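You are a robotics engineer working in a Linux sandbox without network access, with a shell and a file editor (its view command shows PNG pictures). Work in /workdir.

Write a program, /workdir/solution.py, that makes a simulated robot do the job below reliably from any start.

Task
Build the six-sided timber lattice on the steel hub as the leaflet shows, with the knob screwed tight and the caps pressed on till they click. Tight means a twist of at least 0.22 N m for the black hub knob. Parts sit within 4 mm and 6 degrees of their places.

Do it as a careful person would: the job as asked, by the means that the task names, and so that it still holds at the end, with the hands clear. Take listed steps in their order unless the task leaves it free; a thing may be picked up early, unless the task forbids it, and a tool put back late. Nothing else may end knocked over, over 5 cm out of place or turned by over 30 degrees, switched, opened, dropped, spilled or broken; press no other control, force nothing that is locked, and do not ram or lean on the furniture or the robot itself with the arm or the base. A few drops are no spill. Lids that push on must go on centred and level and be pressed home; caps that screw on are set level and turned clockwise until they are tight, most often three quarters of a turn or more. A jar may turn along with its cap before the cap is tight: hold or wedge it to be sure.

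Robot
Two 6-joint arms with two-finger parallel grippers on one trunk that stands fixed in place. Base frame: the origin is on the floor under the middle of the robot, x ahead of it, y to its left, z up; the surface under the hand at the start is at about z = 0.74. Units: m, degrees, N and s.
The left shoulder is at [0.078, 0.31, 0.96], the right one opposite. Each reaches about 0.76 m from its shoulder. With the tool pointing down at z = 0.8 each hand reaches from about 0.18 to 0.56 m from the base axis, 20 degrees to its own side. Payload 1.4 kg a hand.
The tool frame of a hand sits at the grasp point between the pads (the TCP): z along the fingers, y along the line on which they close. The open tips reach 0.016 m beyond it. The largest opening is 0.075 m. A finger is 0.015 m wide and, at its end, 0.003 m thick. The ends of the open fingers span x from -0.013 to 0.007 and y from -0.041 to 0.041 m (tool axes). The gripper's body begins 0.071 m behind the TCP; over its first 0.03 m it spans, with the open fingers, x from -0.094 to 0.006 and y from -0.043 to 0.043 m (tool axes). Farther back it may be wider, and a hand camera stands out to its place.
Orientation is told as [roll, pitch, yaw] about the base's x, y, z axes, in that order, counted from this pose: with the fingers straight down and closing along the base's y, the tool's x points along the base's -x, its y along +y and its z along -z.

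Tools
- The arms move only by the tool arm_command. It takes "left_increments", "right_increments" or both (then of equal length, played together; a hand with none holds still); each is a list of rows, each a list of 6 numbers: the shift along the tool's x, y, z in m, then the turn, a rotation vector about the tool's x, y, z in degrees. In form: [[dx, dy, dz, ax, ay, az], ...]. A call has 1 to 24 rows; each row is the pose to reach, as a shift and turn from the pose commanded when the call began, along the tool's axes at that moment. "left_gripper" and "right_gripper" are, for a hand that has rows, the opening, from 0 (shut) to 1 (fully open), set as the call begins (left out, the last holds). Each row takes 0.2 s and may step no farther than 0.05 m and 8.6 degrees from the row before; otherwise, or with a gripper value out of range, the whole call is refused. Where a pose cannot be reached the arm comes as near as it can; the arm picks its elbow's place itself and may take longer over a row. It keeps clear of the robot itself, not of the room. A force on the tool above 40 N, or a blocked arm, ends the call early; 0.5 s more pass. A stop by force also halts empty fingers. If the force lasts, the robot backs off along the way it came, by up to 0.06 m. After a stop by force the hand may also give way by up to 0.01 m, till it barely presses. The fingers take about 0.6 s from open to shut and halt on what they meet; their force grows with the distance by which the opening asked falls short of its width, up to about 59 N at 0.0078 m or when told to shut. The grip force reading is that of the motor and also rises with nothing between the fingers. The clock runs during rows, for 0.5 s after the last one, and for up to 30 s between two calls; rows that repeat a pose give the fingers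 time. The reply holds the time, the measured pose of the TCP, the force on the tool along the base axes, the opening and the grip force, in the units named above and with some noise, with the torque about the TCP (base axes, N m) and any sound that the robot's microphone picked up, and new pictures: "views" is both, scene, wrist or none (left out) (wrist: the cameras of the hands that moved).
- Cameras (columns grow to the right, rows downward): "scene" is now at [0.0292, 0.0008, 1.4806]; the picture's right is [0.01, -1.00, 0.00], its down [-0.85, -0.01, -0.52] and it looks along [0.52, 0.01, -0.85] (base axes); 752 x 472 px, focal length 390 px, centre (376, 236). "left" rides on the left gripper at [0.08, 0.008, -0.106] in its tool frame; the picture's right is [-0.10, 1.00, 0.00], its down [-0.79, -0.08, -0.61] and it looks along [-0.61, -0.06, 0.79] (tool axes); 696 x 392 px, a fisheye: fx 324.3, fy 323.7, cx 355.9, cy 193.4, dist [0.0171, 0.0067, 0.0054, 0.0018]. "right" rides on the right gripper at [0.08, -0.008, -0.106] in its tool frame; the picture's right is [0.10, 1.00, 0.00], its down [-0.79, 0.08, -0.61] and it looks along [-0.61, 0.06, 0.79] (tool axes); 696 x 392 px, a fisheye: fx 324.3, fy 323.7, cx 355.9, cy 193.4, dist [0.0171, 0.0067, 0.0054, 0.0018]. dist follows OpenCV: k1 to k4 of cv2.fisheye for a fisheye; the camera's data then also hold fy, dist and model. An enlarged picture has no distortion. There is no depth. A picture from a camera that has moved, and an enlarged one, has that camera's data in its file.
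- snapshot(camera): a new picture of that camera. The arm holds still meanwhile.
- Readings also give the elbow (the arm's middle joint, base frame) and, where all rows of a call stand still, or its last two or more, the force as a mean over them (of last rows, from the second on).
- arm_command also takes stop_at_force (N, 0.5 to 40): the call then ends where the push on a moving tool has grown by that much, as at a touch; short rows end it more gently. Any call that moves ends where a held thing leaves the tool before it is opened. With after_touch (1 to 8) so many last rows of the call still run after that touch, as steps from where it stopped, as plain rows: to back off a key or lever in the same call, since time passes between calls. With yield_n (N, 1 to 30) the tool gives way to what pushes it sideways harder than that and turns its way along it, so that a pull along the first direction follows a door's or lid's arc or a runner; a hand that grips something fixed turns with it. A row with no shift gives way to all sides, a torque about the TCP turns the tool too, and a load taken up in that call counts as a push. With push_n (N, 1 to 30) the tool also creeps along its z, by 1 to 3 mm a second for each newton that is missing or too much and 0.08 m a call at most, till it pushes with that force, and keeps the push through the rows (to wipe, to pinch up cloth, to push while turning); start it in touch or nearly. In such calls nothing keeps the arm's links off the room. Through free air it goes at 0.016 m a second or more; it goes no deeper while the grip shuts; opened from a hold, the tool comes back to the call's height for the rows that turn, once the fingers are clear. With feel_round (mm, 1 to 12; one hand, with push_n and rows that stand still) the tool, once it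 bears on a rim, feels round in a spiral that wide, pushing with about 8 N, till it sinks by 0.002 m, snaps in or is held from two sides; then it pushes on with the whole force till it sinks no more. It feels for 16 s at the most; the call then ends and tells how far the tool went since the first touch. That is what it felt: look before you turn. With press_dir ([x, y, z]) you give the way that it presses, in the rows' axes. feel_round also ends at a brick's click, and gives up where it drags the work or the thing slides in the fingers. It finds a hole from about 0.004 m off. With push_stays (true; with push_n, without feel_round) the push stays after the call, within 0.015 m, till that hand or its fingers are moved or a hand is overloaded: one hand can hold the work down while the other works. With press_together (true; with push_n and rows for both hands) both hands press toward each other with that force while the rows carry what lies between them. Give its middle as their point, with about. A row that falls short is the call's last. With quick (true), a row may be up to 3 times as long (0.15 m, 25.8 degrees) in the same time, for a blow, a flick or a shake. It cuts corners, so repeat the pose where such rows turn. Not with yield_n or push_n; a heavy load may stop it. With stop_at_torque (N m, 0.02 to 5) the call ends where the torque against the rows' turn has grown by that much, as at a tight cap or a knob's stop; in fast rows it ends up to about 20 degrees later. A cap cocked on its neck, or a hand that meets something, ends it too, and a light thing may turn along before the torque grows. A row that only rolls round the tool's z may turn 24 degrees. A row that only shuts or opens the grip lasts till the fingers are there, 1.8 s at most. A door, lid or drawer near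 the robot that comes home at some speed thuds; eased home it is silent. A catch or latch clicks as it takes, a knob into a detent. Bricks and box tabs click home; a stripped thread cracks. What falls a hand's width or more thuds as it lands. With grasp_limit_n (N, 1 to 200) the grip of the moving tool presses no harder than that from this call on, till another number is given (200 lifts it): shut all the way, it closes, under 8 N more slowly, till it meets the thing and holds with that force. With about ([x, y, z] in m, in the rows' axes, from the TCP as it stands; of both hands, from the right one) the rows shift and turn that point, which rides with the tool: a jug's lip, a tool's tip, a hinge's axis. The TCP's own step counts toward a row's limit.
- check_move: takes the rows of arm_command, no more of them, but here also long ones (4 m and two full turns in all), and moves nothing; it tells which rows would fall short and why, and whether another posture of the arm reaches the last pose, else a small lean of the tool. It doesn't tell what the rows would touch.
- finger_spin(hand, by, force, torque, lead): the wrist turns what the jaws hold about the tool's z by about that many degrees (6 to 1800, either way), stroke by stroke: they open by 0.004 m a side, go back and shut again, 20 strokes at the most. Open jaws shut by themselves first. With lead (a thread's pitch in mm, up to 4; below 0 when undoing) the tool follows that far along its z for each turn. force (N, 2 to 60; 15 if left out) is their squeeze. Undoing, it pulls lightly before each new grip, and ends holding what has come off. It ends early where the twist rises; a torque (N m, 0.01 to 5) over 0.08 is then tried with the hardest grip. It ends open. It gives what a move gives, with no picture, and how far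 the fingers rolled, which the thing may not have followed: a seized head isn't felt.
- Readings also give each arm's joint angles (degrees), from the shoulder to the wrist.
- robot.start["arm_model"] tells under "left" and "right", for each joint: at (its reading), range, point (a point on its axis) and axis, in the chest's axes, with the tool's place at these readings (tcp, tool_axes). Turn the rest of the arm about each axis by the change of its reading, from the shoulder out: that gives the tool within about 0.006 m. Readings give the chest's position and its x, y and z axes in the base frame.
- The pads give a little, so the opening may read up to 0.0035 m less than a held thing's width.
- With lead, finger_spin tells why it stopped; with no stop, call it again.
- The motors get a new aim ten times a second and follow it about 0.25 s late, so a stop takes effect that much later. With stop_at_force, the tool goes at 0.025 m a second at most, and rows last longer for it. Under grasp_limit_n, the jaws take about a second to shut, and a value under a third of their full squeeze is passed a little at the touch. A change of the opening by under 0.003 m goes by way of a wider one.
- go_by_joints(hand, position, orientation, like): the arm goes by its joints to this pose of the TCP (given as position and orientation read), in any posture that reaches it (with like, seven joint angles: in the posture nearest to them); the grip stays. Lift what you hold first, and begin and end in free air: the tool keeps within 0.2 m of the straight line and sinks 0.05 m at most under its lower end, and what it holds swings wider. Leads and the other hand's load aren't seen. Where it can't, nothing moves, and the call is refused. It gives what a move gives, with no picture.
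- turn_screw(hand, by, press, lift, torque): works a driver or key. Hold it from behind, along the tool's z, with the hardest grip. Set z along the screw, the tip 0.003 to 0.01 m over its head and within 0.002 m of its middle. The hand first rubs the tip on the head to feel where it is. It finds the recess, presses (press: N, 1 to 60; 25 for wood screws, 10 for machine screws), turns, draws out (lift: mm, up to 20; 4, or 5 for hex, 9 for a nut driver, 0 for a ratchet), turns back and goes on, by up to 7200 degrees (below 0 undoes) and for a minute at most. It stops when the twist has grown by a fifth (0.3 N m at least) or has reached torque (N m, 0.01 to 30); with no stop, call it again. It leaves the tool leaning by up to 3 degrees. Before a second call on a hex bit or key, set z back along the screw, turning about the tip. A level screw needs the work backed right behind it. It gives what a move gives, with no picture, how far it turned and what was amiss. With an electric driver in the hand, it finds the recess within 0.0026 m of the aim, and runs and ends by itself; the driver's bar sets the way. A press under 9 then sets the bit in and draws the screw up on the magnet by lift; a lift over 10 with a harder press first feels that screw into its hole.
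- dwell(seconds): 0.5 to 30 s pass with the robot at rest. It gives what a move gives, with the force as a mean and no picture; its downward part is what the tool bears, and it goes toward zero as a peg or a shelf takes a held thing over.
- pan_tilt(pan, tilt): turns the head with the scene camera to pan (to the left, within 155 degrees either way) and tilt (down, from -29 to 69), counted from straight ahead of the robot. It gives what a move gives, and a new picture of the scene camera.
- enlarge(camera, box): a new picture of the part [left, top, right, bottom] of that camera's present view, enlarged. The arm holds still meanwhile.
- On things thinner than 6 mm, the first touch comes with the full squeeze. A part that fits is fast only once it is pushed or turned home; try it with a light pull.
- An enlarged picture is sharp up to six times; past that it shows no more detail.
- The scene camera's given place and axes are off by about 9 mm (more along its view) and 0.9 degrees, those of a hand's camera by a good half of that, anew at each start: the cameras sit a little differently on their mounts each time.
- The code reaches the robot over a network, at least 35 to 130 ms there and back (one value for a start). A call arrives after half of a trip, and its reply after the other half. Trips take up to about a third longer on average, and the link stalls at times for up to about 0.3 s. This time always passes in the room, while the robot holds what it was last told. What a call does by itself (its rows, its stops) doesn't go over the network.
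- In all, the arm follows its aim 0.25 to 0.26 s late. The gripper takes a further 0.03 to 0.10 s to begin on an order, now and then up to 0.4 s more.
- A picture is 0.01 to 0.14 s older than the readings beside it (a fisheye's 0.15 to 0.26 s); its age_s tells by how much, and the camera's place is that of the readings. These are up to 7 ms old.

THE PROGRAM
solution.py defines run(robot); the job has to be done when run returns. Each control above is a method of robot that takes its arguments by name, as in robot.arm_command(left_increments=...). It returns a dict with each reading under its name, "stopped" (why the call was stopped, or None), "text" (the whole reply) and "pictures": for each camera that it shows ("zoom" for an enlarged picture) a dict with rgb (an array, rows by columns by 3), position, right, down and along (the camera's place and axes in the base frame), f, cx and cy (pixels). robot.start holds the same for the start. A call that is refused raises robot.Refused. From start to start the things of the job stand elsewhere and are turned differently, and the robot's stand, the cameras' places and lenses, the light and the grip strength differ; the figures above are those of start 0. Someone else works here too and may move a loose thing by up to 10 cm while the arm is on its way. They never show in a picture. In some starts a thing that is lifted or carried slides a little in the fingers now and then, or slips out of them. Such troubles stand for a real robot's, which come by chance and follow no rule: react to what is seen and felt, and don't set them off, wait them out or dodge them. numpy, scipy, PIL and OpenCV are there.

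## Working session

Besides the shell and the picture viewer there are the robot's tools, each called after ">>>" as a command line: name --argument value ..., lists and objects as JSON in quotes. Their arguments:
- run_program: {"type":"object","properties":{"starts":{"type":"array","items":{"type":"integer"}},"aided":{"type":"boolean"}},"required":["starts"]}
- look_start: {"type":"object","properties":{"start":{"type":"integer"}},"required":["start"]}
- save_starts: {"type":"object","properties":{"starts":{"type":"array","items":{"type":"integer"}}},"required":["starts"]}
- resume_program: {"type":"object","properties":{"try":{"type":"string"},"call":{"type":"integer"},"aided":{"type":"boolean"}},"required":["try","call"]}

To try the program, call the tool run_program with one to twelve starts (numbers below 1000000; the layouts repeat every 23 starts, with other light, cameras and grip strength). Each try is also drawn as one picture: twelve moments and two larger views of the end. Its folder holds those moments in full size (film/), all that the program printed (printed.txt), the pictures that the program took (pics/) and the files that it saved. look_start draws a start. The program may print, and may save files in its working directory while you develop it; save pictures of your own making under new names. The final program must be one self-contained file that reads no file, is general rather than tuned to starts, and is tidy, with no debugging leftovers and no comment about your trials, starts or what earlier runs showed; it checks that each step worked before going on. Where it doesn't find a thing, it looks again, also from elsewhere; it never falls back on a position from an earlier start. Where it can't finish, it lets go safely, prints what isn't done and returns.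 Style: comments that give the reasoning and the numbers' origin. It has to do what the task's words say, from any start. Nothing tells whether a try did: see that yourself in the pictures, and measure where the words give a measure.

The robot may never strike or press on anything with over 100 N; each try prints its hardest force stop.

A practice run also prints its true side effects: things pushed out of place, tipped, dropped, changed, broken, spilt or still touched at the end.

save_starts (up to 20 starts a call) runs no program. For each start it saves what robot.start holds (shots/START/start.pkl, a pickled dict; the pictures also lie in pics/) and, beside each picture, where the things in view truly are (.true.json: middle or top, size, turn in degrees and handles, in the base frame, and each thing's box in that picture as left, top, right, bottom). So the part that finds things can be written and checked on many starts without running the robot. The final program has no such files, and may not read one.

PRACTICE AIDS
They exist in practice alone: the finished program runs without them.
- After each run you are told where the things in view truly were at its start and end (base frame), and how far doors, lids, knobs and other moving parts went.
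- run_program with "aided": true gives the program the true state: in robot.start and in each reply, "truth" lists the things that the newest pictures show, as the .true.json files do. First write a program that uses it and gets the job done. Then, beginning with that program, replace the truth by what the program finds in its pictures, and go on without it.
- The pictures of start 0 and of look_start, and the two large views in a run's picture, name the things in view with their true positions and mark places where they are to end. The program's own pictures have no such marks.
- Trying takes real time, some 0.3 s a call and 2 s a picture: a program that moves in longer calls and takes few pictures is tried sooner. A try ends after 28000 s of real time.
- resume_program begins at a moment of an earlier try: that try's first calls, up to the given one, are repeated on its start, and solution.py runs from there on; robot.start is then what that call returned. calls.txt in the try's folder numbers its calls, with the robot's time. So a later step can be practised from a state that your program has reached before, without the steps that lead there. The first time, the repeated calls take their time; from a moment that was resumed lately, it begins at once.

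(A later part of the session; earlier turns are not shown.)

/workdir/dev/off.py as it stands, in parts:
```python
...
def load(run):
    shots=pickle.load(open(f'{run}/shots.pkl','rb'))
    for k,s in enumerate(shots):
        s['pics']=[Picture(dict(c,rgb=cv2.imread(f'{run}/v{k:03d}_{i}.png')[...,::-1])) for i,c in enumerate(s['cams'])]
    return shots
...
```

View /tmp/m.png

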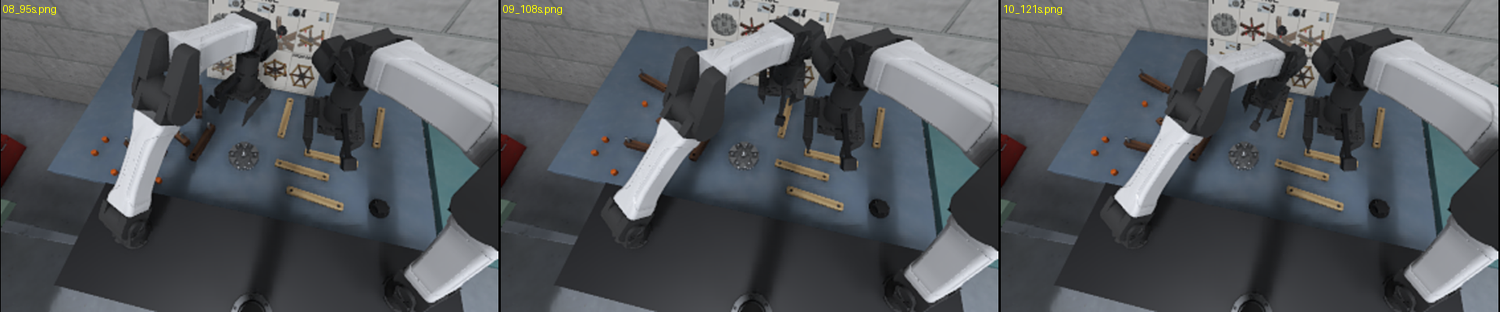

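```bash
cd /workdir && python3 - <<'E'
import pickle,numpy as np
np.set_printoptions(precision=2,suppress=True,linewidth=170,floatmode='fixed',sign=' ')
L=pickle.load(open('runs/009_start4/log.pkl','rb'))
for x in L[:27]: print(x['size'],x['wait'],np.degrees(x['qt']-x['q0']),np.degrees(x['q1']-x['qt']),(x['R'][:3,3]-x['T'][:3,3])*1e3,np.degrees(x['q2']-x['q1']) if x['dw'] else '')
print(np.degrees(L[40]['qt']))
E
```

```text
0.001 0 [-0.02  0.15 -0.28  0.29  0.23 -0.10] [-0.00 -0.10  0.09 -0.15 -0.03 -0.13] [ 0.25 -0.02  0.17] [ 0.04  0.01 -0.04  0.03  0.10  0.04]
0.003 0 [-0.21 -0.49  0.51  0.00 -0.15 -0.49] [ 0.12  0.23  0.06 -0.20 -0.15 -0.20] [-0.09 -1.04 -1.69] 
0.02 0 [ 0.23 -1.75  5.16 -3.27 -1.86  1.84] [-0.33 -0.03  0.14 -0.16 -0.04 -0.24] [ 0.53  1.96 -0.46] 
0.001 2 [ 0.11  0.06 -0.06  0.21  0.05 -0.07] [ 0.00  0.13 -0.25  0.40  0.05 -0.12] [-0.42  0.36  0.39] 
0.003 2 [ 1.27 -1.14  1.89 -0.67  0.20  1.16] [ 0.01 -0.06  0.18 -0.12  0.18  0.02] [-0.27  0.57 -0.38] [-0.03  0.10 -0.13  0.13 -0.00 -0.03]
0.02 2 [ -2.25  17.09 -28.16  12.90  -5.28  -5.38] [-0.12  0.25 -0.54  0.25 -0.13 -0.23] [ 1.34  0.34  0.45] 
0.001 5 [ 0.19 -0.27  0.39 -0.36 -0.04  0.34] [-0.03  0.05  0.20 -0.16 -0.08  0.03] [-0.39  0.05 -1.17] 
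0.003 5 [ 0.31  0.18 -0.22  0.03 -0.06  0.57] [-0.07  0.21 -0.30  0.04 -0.07  0.08] [ 1.02 -0.07 -0.31] 
0.02 5 [ -1.06 -10.97  14.80  -3.74  10.16   2.67] [ 0.01 -0.13  0.36 -0.30  0.05  0.01] [-0.37  0.18 -0.72] [-0.05  0.01 -0.23  0.12 -0.00  0.05]
0.001 0 [ 0.11 -0.00 -0.26  0.05 -0.00  0.15] [-0.07  0.01 -0.35  0.37 -0.01  0.09] [ 0.32  0.27  1.49] 
0.003 0 [ 0.09  0.24  0.35 -0.48  0.57  0.33] [-0.06 -0.04 -0.12  0.27 -0.08  0.09] [-0.46  0.18  0.85] 
0.02 0 [-0.79  2.83  5.17 -6.04 -4.07 -2.28] [ 0.02 -0.14 -0.05  0.27  0.06 -0.18] [-0.51  0.31  1.28] 
0.001 2 [-0.17 -0.27  0.38 -0.16 -0.14  0.09] [-0.12 -0.02  0.13 -0.05 -0.26 -0.07] [-0.49  0.15 -0.35] [ 0.06 -0.04  0.09 -0.05  0.00 -0.04]
0.003 2 [ 0.07 -0.98  0.85 -0.71 -0.14  0.70] [ 0.01 -0.09  0.27 -0.05 -0.15  0.18] [-1.27 -0.36 -0.33] 
0.02 2 [ 0.49  0.28 -5.03  2.64  1.40 -2.91] [-0.05  0.17 -0.53  0.41  0.12  0.05] [ 0.92  0.40  1.10] 
0.001 5 [-0.08  0.36 -0.54  0.35  0.06  0.31] [-0.15  0.11 -0.34  0.36 -0.05  0.06] [ 0.32  0.74  0.79] 
0.003 5 [-0.03 -0.16  1.20 -1.36 -0.20 -0.48] [-0.05  0.01 -0.07 -0.09 -0.23 -0.00] [ 0.62 -0.50  0.08] [ 0.04 -0.10  0.09 -0.09 -0.01  0.04]
0.02 5 [ -0.32 -11.05   7.25  -0.51  -1.18   6.24] [-0.00  0.07  0.13  0.03 -0.15  0.14] [-0.99 -0.28 -0.88] 
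0.001 0 [-0.04  0.38 -0.40 -0.01 -0.03 -0.18] [ 0.00 -0.13  0.01  0.16  0.01 -0.05] [-0.55  0.21  0.79] 
0.003 0 [-0.07 -0.39  1.00 -1.15 -0.23 -0.40] [ 0.02  0.01  0.11  0.02 -0.18 -0.05] [-0.80 -0.44 -0.46] 
0.02 0 [  4.46  26.58 -25.14  10.36  -0.54   2.93] [-0.12 -0.48  0.27 -0.02 -0.14  0.17] [-0.08  0.29  2.32] [ 0.15  0.08 -0.11  0.13 -0.01  0.05]
0.001 2 [ 0.02 -0.37  0.85 -0.54  0.09 -0.07] [-0.01 -0.05  0.28 -0.06  0.09  0.18] [-0.95  0.51 -0.56] 
0.003 2 [ 0.06 -0.49  0.96 -0.61  0.44  0.56] [-0.22 -0.05  0.31 -0.20  0.07  0.08] [-0.08  1.77 -0.87] 
0.02 2 [ -0.35 -16.98  20.63 -12.42  -3.06  -4.48] [-0.20  0.13 -0.03 -0.11 -0.09 -0.21] [ 0.77  0.98 -0.74] 
0.001 5 [-0.02  0.20 -0.24  0.10 -0.07  0.18] [-0.04  0.09 -0.09  0.22 -0.03  0.06] [-0.51  0.32 -0.07] [ 0.04 -0.08  0.09 -0.11  0.00  0.04]
0.003 5 [ 0.41  0.64 -0.36 -0.52  0.47 -0.41] [-0.10  0.24 -0.12  0.07  0.13 -0.28] [ 0.30  1.17 -1.03] 
0.02 5 [-0.61 -2.64  8.73 -2.91  4.60  0.71] [ 0.10 -0.09 -0.14  0.44  0.07  0.08] [-0.89 -0.20  1.36] 
[  37.35   45.20   59.02   57.26  108.87   53.17]
```

>>> run_program --starts '[1]'

```text
start 1: the program ran to its end; ended at 257 s after 97 calls; force stops 0; side effects: none; picture: runs/010_start1/film.png
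truly, at the start (base frame, m): steel hub middle [0.37, 0.112, 0.76], turned 160.0 degrees; dark spoke middle [0.385, 0.256, 0.77], turned -11.0 degrees; dark spoke middle [0.325, 0.432, 0.77], turned 86.0 degrees; dark spoke middle [0.708, 0.408, 0.77], turned 179.0 degrees; dark spoke middle [0.405, 0.368, 0.77], turned -117.0 degrees; dark spoke middle [0.547, 0.32, 0.77], turned 17.0 degrees; dark spoke middle [0.595, 0.507, 0.77], turned 70.0 degrees; pale lath middle [0.552, 0.0, 0.745], turned 176.0 degrees; pale lath middle [0.275, -0.127, 0.745], turned -97.0 degrees; pale lath middle [0.359, -0.079, 0.745], turned -96.0 degrees; pale lath middle [0.421, -0.167, 0.745], turned -93.0 degrees; pale lath middle [0.562, -0.165, 0.745], turned -138.0 degrees; pale lath middle [0.58, -0.325, 0.745], turned 172.0 degrees; orange pin cap middle [0.277, 0.594, 0.748], turned -1.0 degrees; orange pin cap middle [0.23, 0.353, 0.748], turned 93.0 degrees; orange pin cap middle [0.33, 0.583, 0.748], turned 102.0 degrees
truly, at the end (base frame, m): steel hub middle [0.374, -0.019, 0.76], turned 159.0 degrees; dark spoke middle [0.385, 0.256, 0.77], turned -11.0 degrees; dark spoke middle [0.325, 0.432, 0.77], turned 86.0 degrees; dark spoke middle [0.708, 0.408, 0.77], turned 179.0 degrees; dark spoke middle [0.405, 0.368, 0.77], turned -117.0 degrees; dark spoke middle [0.5, 0.193, 0.751], turned 40.0 degrees; dark spoke middle [0.595, 0.507, 0.77], turned 70.0 degrees; pale lath middle [0.64, -0.245, 0.745], turned 174.0 degrees; pale lath middle [0.28, -0.232, 0.745], turned 160.0 degrees; pale lath middle [0.298, -0.446, 0.745], turned -177.0 degrees; pale lath middle [0.486, -0.389, 0.745], turned 176.0 degrees; pale lath middle [0.562, -0.165, 0.745], turned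 -138.0 degrees; pale lath middle [0.58, -0.325, 0.745], turned 172.0 degrees; orange pin cap middle [0.277, 0.594, 0.748], turned -1.0 degrees; orange pin cap middle [0.23, 0.353, 0.748], turned 93.0 degrees; orange pin cap middle [0.33, 0.583, 0.748], turned 102.0 degrees
SETBACK 97 the left arm was stopped: stopped in row 14 (left hand): the held thing left the tool; the commanded pose is now the measured one
calls 97 cpu 48 seated 0
```

```bash
cd /workdir; ls; ls src dev runs; wc -l src/*.py dev/*.py; cat dev/mk.sh
```

```text
dev
pics
runs
shots
solution.py
src
start0
dev:
ba.py
ba0.pkl
ba1.pkl
ba2.pkl
ba2.py
base0.py
e1.py
e2.py
e3.py
e4.py
e5.py
e6.py
em.py
fing.pkl
harness.py
lib.py
main.py
mk.sh
mk_off.py
mont.py
off.pkl
off.py
p00_head.py
p10_geom.py
p12_view.py
p14_arm.py
shapes_fit.py
t_cal.py
t_fing.py
t_fing2.py
t_plan.py
t_surv.py
t_tone.py

runs:
002_start1
003_start0
004_start1
005_start1
006_start1
007_start1
007_start2
007_start4
008_start0
008_start1
008_start10
008_start11
008_start2
008_start3
008_start4
008_start5
008_start6
008_start7
008_start8
008_start9
009_start1
009_start4
010_start1

src:
a00_head.py
a10_poses.py
a20_shapes.py
a25_hand.py
a30_pictures.py
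a40_belief.py
a50_kinematics.py
a60_bench.py
a70_room.py
a80_grasps.py
a90_arm.py
b10_eyes.py
b20_job.py
     9 src/a00_head.py
   111 src/a10_poses.py
   236 src/a20_shapes.py
    50 src/a25_hand.py
   193 src/a30_pictures.py
   328 src/a40_belief.py
   152 src/a50_kinematics.py
    76 src/a60_bench.py
    51 src/a70_room.py
   280 src/a80_grasps.py
   133 src/a90_arm.py
   140 src/b10_eyes.py
   148 src/b20_job.py
    50 dev/ba.py
    60 dev/ba2.py
    62 dev/base0.py
    36 dev/e1.py
    32 dev/e2.py
    36 dev/e3.py
    31 dev/e4.py
    26 dev/e5.py
    18 dev/e6.py
    31 dev/em.py
    82 dev/harness.py
    43 dev/lib.py
     3 dev/main.py
    16 dev/mk_off.py
    11 dev/mont.py
    21 dev/off.py
     7 dev/p00_head.py
   175 dev/p10_geom.py
   126 dev/p12_view.py
    29 dev/p14_arm.py
    65 dev/shapes_fit.py
    19 dev/t_cal.py
    23 dev/t_fing.py
    62 dev/t_fing2.py
    21 dev/t_plan.py
    28 dev/t_surv.py
    12 dev/t_tone.py
  3032 total
#!/bin/sh
cd /workdir; cat src/a*.py src/b*.py dev/harness.py ${1:-dev/main.py} > solution.py; python3 -m pyflakes solution.py 2>/dev/null | head; python3 -c "compile(open('solution.py').read(),'s','exec')"
```

```bash
cd /workdir; cat src/a00*.py src/a10*.py src/a20*.py src/a25*.py
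```

```text
import itertools

import cv2
import numpy as np
from scipy import ndimage
from scipy.optimize import linear_sum_assignment
from scipy.spatial import ConvexHull
from scipy.spatial.transform import Rotation


# ----------------------------------------------------------------------------
# Poses (4 x 4 matrices)
# ----------------------------------------------------------------------------

X, Y, UP = np.eye(3)
FINGERS_DOWN = np.diag([-1.0, 1.0, -1.0])   # the tool's axes at roll = pitch = yaw = 0
MM, DEG = 1e-3, np.pi / 180


def pose(rotation=None, position=(0, 0, 0)):
    result = np.eye(4)
    if rotation is not None:
        result[:3, :3] = rotation
    result[:3, 3] = position
    return result


def inverse(T):
    return pose(T[:3, :3].T, -T[:3, :3].T @ T[:3, 3])


def apply(T, points):
    """Points moved by one pose, or by each of a stack of poses."""
    points = np.asarray(points, float)
    origin = T[..., :3, 3] if T.ndim == 2 else T[:, None, :3, 3]
    return points @ np.swapaxes(T[..., :3, :3], -1, -2) + origin


def turn(vector):
    return cv2.Rodrigues(np.asarray(vector, float))[0]


def turn_vector(rotation):
    return Rotation.from_matrix(rotation).as_rotvec()


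def flat(x, y, yaw=0.0, z=0.0):
    """A level pose, or a stack of them."""
    x, y, yaw, z = np.broadcast_arrays(x, y, yaw, z)
    result = np.tile(np.eye(4), x.shape + (1, 1))
    result[..., 0, 0] = result[..., 1, 1] = np.cos(yaw)
    result[..., 1, 0], result[..., 0, 1] = np.sin(yaw), -np.sin(yaw)
    result[..., :3, 3] = np.stack([x, y, z], -1)
    return result


def shift(x=0.0, y=0.0, z=0.0):
    return flat(x, y, 0.0, z)


def spin(angle):
    return flat(0.0, 0.0, angle)


def heading(T):
    return np.arctan2(T[..., 1, 0], T[..., 0, 0])


def lean_of(T):
    return np.arccos(np.clip(T[2, 2], -1, 1))


def wrap(angle, period=2 * np.pi):
    return (angle + period / 2) % period - period / 2


def unit(v):
    v = np.asarray(v, float)
    return v / np.maximum(np.linalg.norm(v, axis=-1, keepdims=True), 1e-12)


def norm(v):
    return np.linalg.norm(v, axis=-1)


def ramp(value, low, high):
    return np.clip((value - low) / (high - low), 0, 1)


def grid(*axes):
    """All combinations of these values, as one array for each axis."""
    return [values.ravel() for values in np.meshgrid(*axes, indexing="ij")]


def stepped(step):
    """The pose of a shift step[:3] and a turn step[3:]."""
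    return pose(turn(step[3:]), step[:3])


def step_of(T):
    return np.r_[T[:3, 3], turn_vector(T[:3, :3])]


def between(a, b, part):
    """The pose that far on the straight way from a to b."""
    return a @ stepped(part * step_of(inverse(a) @ b))


def twist(T):
    """Turns a small step along T's own axes into one along and about the base's axes."""
    result = np.zeros((6, 6))
    result[:3, :3] = result[3:, 3:] = T[:3, :3]
    result[:3, 3:] = np.cross(T[:3, 3], T[:3, :3].T).T
    return result


def spread(shifts, turns):
    """Six standard deviations, given in mm and degrees."""
    return np.r_[np.ones(3) * shifts * MM, np.ones(3) * turns * DEG]


# ----------------------------------------------------------------------------
# Shapes: the edges that a camera can see, and the solids that hide them
# ----------------------------------------------------------------------------

class Shape:
    """Sample points along a thing's edges, each with its tangent and its two faces."""

    SPACING = 2 * MM

    def __init__(self):
        self.samples = []    # rows: point, tangent, normal, normal, weight, toned
        self.rods = []       # upright cylinders, whose outline depends on the view
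        self.solids = []     # convex bodies, as planes
        self.corners = []    # the same, as corners
        self.toned = True    # whether what is added now has the thing's main colour

    def line(self, a, b, one, other, weight=1.0, count=None):
        a, b = np.array(a, float), np.array(b, float)
        count = count or max(1, round(norm(b - a) / self.SPACING))
        for part in (np.arange(count) + 0.75) / (count + 0.5):
            self.samples.append(np.r_[a + part * (b - a), unit(b - a), one, other, weight, self.toned])

    def ring(self, x, y, radius, z, one, other, weight=1.0, count=20, arc=(0, 2 * np.pi)):
        """A level circle; the faces' normals are given as (outward, upward)."""
        for angle in arc[0] + (np.arange(count) + 0.5) / count * (arc[1] - arc[0]):
            out = np.array([np.cos(angle), np.sin(angle), 0])
            self.samples.append(np.r_[np.array([x, y, z]) + radius * out, np.cross(UP, out),
                                      unit(one[0] * out + one[1] * UP),
                                      unit(other[0] * out + other[1] * UP), weight, self.toned])

    def hull(self, corners):
        self.corners.append(np.array(corners, float))
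        self.solids.append(np.unique(ConvexHull(corners).equations.round(7), axis=0) * [1, 1, 1, -1])

    def prism(self, outline, bottom, top):
        self.hull([(x, y, z) for x, y in outline for z in (bottom, top)])

    def block(self, x0, x1, half, bottom, top):
        self.prism(itertools.product((x0, x1), (-half, half)), bottom, top)

    def rod(self, x, y, radius, bottom, top, weight=1.0, count=6):
        angles = np.arange(12) * np.pi / 6
        self.prism(np.c_[x + radius * np.cos(angles), y + radius * np.sin(angles)], bottom, top)
        for part in (np.arange(count) + 0.75) / (count + 0.5):
            self.rods.append([x, y, bottom + part * (top - bottom), radius, weight, self.toned])

    def pin(self, x, y, bottom, top, chamfer, weight=1.0, count=6):
        """A rod with a chamfered end."""
        self.rod(x, y, PIN_RADIUS, bottom, top - chamfer, weight, count)
        self.ring(x, y, PIN_RADIUS, top - chamfer, (1, 0), (1, 1), weight, 16)
        self.ring(x, y, PIN_RADIUS - chamfer, top, (1, 1), (0, 1), weight / 2, 10)

    def done(self):
        self.samples = np.array(self.samples).reshape(-1, 14)
        self.rods = np.array(self.rods).reshape(-1, 6)
        self.fine = np.r_[self.samples[:, 13], np.tile(self.rods[:, 5], 2)] == 0
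        corners = np.vstack(self.corners)
        self.points = np.vstack([corners[::1 + len(corners) // 60], self.samples[::6, :3]])
        self.middle = (corners.min(0) + corners.max(0)) / 2
        self.radius = norm(corners - self.middle).max()
        return self

    def edges(self, eye):
        """Points, tangents, outward directions (zero unless the point is on the rim of the
        main colour), weights and whether they face the eye, all in the thing's own frame."""
        point, tangent, one, other, weight, toned = np.split(self.samples, [3, 6, 9, 12, 13], axis=1)
        sight = unit(eye - point)
        a, b = (one * sight).sum(1), (other * sight).sum(1)
        # Beside a face that is seen edge-on there are two edges in one place.
        facing = np.maximum(a, b) > 0.12
        outward = (one + other) * toned * (np.minimum(a, b) < 0)[:, None]
        toward = eye[:2] - self.rods[:, :2]
        distance = np.maximum(norm(toward), 1e-6)
        half = np.arccos(np.clip(self.rods[:, 3] / distance, 0, 1))
        angle = np.tile(np.arctan2(toward[:, 1], toward[:, 0]), 2) + np.r_[half, -half]
        side = np.c_[np.cos(angle), np.sin(angle), 0 * angle]
        rods = np.tile(self.rods, (2, 1))
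        return (np.vstack([point, rods[:, :3] + side * rods[:, 3:4]]),
                np.vstack([tangent, 0 * side + UP]), np.vstack([outward, side * rods[:, 5:]]),
                np.r_[weight[:, 0], rods[:, 4]], np.r_[facing, np.tile(distance > 0.02, 2)])

    def gap(self, points):
        """About how far these points (own frame) are outside the thing; never more than they are."""
        return np.min([(points @ planes[:, :3].T - planes[:, 3]).max(1) for planes in self.solids], axis=0)

    def hides(self, eye, points, grow):
        """Which of these points (own frame) lie behind the thing, grown by that much."""
        hidden = np.zeros(len(points), bool)
        near = np.flatnonzero(norm(np.cross(unit(points - eye), self.middle - eye)) < self.radius + grow)
        sight = eye - points[near]
        # The first 4 mm don't count: they lie in the point's own countersink or seat.
        first = 4 * MM / norm(sight)
        for planes in self.solids if len(near) else ():
            rate = sight @ planes[:, :3].T
            room = planes[:, 3] + grow - points[near] @ planes[:, :3].T
            limit = room / np.where(np.abs(rate) < 1e-12, 1e-12, rate)
            enter = np.where(rate <= -1e-12, limit, -np.inf).max(1)
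            leave = np.where(rate > -1e-12, limit, np.inf).min(1)
            hidden[near] |= np.minimum(leave, 1) > np.maximum(enter, first)
        return hidden


# ----------------------------------------------------------------------------
# The parts. Sizes are measured from enlarged pictures of them; a part's frame
# lies in the middle of its underside, with x along it.
# ----------------------------------------------------------------------------

TABLE = 0.74
PIN_RADIUS = 4 * MM                                   # pegs, stud and pins alike
HUB_RADIUS, PEG_CIRCLE, PEG_TOP, STUD_TOP = 50 * MM, 37 * MM, 23.4 * MM, 40.3 * MM
SPOKE_HEIGHT, SPOKE_HOLE, SPOKE_PIN, PIN_TOP = 27.5 * MM, -56 * MM, 52 * MM, 59.2 * MM
LATH_HEIGHT, LATH_HOLE = 10.6 * MM, 72.5 * MM
CAP_HEIGHT = 14.8 * MM
KNOB_HEIGHT = 24 * MM
SPOKE_CIRCLE = PEG_CIRCLE - SPOKE_HOLE                # the mounted spokes' middles
PIN_CIRCLE = SPOKE_CIRCLE + SPOKE_PIN
LATTICE_RADIUS = 165 * MM


def hub_shape():
    shape, disc, wedge = Shape(), 7.3 * MM, 16.2 * MM
    shape.rod(0, 0, HUB_RADIUS, 0, disc, count=2)
    shape.ring(0, 0, 49.8 * MM, disc, (1, 0), (0, 1), 1, 120)
    shape.toned = False
    shape.rod(0, 0, 9 * MM, disc, PEG_TOP, 0.7)
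    shape.ring(0, 0, 9 * MM, PEG_TOP, (1, 0), (0, 1), 1, 28)
    shape.pin(0, 0, PEG_TOP, STUD_TOP, 1 * MM)
    outline = MM * np.array([(26.7, -1.9, 0), (47.05, -13.65, 0), (47.05, 13.65, 0), (26.7, 1.9, 0)])
    for angle in np.arange(6) * 60 * DEG:
        shape.pin(*apply(spin(angle), PEG_CIRCLE * X)[:2], 12 * MM, PEG_TOP, 1.25 * MM, 0.7, 4)
        corners = apply(spin(angle + 30 * DEG), outline)
        shape.prism(corners[:, :2], disc, wedge)
        for a, b in zip(corners, np.roll(corners, -1, 0)):
            shape.line(a + wedge * UP, b + wedge * UP, UP, unit(np.cross(b - a, UP)))
    return shape.done()


def spoke_shape():
    """A bar, stepped at the hole's end to lie on the hub's disc, with a pin at the other."""
    shape, end, side, top = Shape(), 71 * MM, 11 * MM, SPOKE_HEIGHT
    step, under = -41 * MM, 8.1 * MM
    shape.block(-end, end, side, under, top)
    shape.block(step, end, side, 0, under)
    for way, bottom in ((-1, under), (1, 0)):
        y = way * side
        shape.line((-end, y, top), (end, y, top), UP, way * Y, 1, 50)
        shape.line((step, y, 0), (end, y, 0), -UP, way * Y, 0.5, 35)
        shape.line((-end, y, under), (step, y, under), -UP, way * Y, 0.5, 10)
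        shape.line((step, y, 0), (step, y, under), -X, way * Y, 0.5, 3)
        x = way * end
        shape.line((x, -side, top), (x, side, top), UP, way * X)
        shape.line((x, -side, bottom), (x, side, bottom), -UP, way * X, 0.5)
        for across in (-1, 1):
            shape.line((x, across * side, bottom), (x, across * side, top), way * X, across * Y)
    shape.toned = False
    shape.ring(SPOKE_HOLE, 0, 4.45 * MM, top - 0.5 * MM, (-1, 0.9), (0, 1), 1.2, 24)
    shape.pin(SPOKE_PIN, 0, top, PIN_TOP, 1.6 * MM, 1, 12)
    return shape.done()


def lath_shape():
    """A slat with round corners and a countersunk hole at each end."""
    shape, end, side, corner = Shape(), 86.4 * MM, 12 * MM, 5 * MM
    shape.block(corner / 3 - end, end - corner / 3, side, 0, LATH_HEIGHT)
    for z, up, weight in ((LATH_HEIGHT, 1, 1), (0, -1, 0.5)):
        for way in (-1, 1):
            shape.line((corner - end, way * side, z), (end - corner, way * side, z), up * UP, way * Y, weight, 55)
            shape.line((way * end, corner - side, z), (way * end, side - corner, z), up * UP, way * X, weight)
        for quarter, (x, y) in enumerate(((1, 1), (-1, 1), (-1, -1), (1, -1))):
            shape.ring(x * (end - corner), y * (side - corner), corner, z, (1, 0), (0, up), weight, 4,
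                       (quarter * np.pi / 2, (quarter + 1) * np.pi / 2))
    shape.toned = False
    for x in (-LATH_HOLE, LATH_HOLE):
        shape.ring(x, 0, 5.8 * MM, LATH_HEIGHT, (0, 1), (0, 1), 0.6, 24)
        shape.ring(x, 0, 4.5 * MM, LATH_HEIGHT - 1.4 * MM, (-1, 0.9), (-1, 0.9), 1, 24)
    return shape.done()


def cap_shape():
    shape, radius, shoulder = Shape(), 9.5 * MM, 11.4 * MM
    shape.rod(0, 0, radius, 0, shoulder)
    shape.rod(0, 0, 8 * MM, shoulder, CAP_HEIGHT, count=0)
    shape.ring(0, 0, radius, 0, (1, 0), (0, -1), 0.8, 36)
    shape.ring(0, 0, radius, shoulder, (1, 0), (1, 0.45), 0.5, 36)
    shape.ring(0, 0, 8 * MM, CAP_HEIGHT, (1, 0.45), (0, 1), 1, 36)
    return shape.done()


def knob_shape():
    """A flange under a six-lobed grip."""
    shape, radius, flange = Shape(), 29 * MM, 5 * MM
    shape.rod(0, 0, radius, 0, flange, count=1)
    shape.ring(0, 0, radius, 0, (1, 0), (0, -1), 0.7, 80)
    shape.ring(0, 0, radius, flange, (1, 0), (0, 1), 1, 80)
    shape.rod(0, 0, 23 * MM, flange, KNOB_HEIGHT, count=0)
    return shape.done()


class Kind:
    """What all parts of one kind share."""

    def __init__(self, name, count, mass, shape, period, core, hem, yaws=(0,)):
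        self.name, self.count, self.mass, self.shape = name, count, mass, shape
        self.ways = [spin(yaw * DEG) for yaw in yaws]   # what its colour leaves open
        self.turns = spin(np.arange(0, 359.9 * DEG, period or 15 * DEG))
        self.period = period     # the turn after which it looks the same; 0 if it is round
        self.core = core * MM    # points well inside it
        self.hem = hem * MM      # points round it that it doesn't cover, seen from up to 45 degrees


def box_points(xs, ys, zs):
    return np.transpose(grid(xs, ys, zs)).astype(float)


def circle_points(radius, z, count=12):
    angles = np.arange(count) * 2 * np.pi / count
    return np.c_[radius * np.cos(angles), radius * np.sin(angles), np.full(count, z)]


HUB = Kind("hub", 1, 0.65, hub_shape(), 60 * DEG,
           np.vstack([circle_points(46, 6, 24), circle_points(25, 10)]), circle_points(60, 5, 24),
           yaws=range(0, 60, 12))
SPOKE = Kind("spoke", 6, 0.06, spoke_shape(), 360 * DEG,
             box_points(np.linspace(-67, 67, 9), (-7, 7), (9, 23)),
             np.vstack([box_points((-60, -20, 20, 60), (-27, 27), (14,)), box_points((-87, 87), (-6, 0, 6), (14,))]),
             yaws=(0, 180))
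KNOB = Kind("knob", 1, 0.04, knob_shape(), 0,
            np.vstack([circle_points(25, 3, 18), circle_points(12, 12, 6)]), circle_points(40, 8, 18))
LATH = Kind("lath", 6, 0.025, lath_shape(), 180 * DEG,
            box_points((-82, -58, -40, -20, 0, 20, 40, 58, 82), (-8, 0, 8), (7,)),
            np.vstack([box_points((-70, -25, 25, 70), (-21, 21), (5,)), box_points((-96, 96), (-6, 0, 6), (5,))]))
CAP = Kind("cap", 6, 0.003, cap_shape(), 0,
           np.vstack([circle_points(5, 4, 6), circle_points(5, 11, 6)]), circle_points(18, 7))
KINDS = HUB, SPOKE, KNOB, LATH, CAP


# The hand, in its tool frame, from pictures of it and from the data sheet. A finger is a
# triangular plate, upright in front and slanting away behind; y counts from its pad.
FINGER_FRONT = MM * np.array([(6.3, 2.9, 16), (6.4, 5.6, 0), (7.3, 7.7, -14), (6.6, 14.8, -29), (6.9, 21.2, -45)])
FINGER_BACK = MM * np.array([(-4.8, 0.1, 16), (-11.8, 0, 8), (-19.5, 0.2, 0), (-44, 0.9, -15)])
FINGER_TIP = 16 * MM
FULL_OPENING = 75 * MM


def finger_shape(side):
    shape, mirror = Shape(), np.array([1, side, 1])
    front, back = FINGER_FRONT * mirror, FINGER_BACK * mirror
    tip = front[0] * (1, 0, 1)
    for edge, other in ((front, side * Y - X), (back, 2 * side * Y - X)):
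        for a, b in zip(edge, edge[1:]):
            shape.line(a, b, X, other)
    shape.line(tip, front[0], X, UP, 3, 3)
    shape.line(tip, back[0], -side * Y, UP)
    root = MM * mirror * np.array([(6.5, 0, -70), (6.5, 23.5, -52), (6.5, 23.5, -70), (-94, 0, -48), (-94, 23.5, -70)])
    shape.hull(np.vstack([tip, front[:3], back[:3], front[2] * (1, 0, 1)]))
    shape.hull(np.vstack([front[2:], back[2:], front[2] * (1, 0, 1), root]))
    return shape.done()


def palm_shape():
    shape = Shape()
    shape.block(-94 * MM, 8 * MM, 60 * MM, -100 * MM, -58 * MM)
    return shape.done()


FINGERS = [Kind("finger", 2, 0, finger_shape(side), 0, np.zeros(3), np.zeros(3)) for side in (-1, 1)]
PALM = palm_shape()


def hand_points():
    """Points on the hand's outside: x, y, z, and their shift along y for each unit of opening."""
    depths = np.array([16, 12, 8, 3, -3, -10, -18, -27, -36, -46])
    thickness = np.interp(-depths * MM, -FINGER_FRONT[:, 2], FINGER_FRONT[:, 1]) / MM
    back = np.interp(-depths, (-16, 0, 29, 46), (-7, -26, -64, -94))
    points = [(x, side * y, z, side / 2) for side in (-1, 1) for z, outer, behind in zip(depths, thickness, back)
              for x in (6.5, behind) for y in (0, outer)]
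    points += [(x, side * y, z, side / 2) for side in (-1, 1) for x, z in ((0, 16), (-38, -9), (-48, -17), (-58, -25))
               for y in (0, np.interp(-z, -depths, thickness))]
    palm, wrist = box_points((-94, -60, -26, 8), (-60, -30, 0, 30, 60), (-58,)), box_points((-94, 8), (-45, 45), (-100, -170))
    camera = box_points((64, 96), (-26, 0, 26), (-96, -130))
    points += [(*point, 0) for point in np.vstack([palm, wrist, camera])]
    return np.array(points) * (MM, MM, MM, 1)


HAND_POINTS = hand_points()
```

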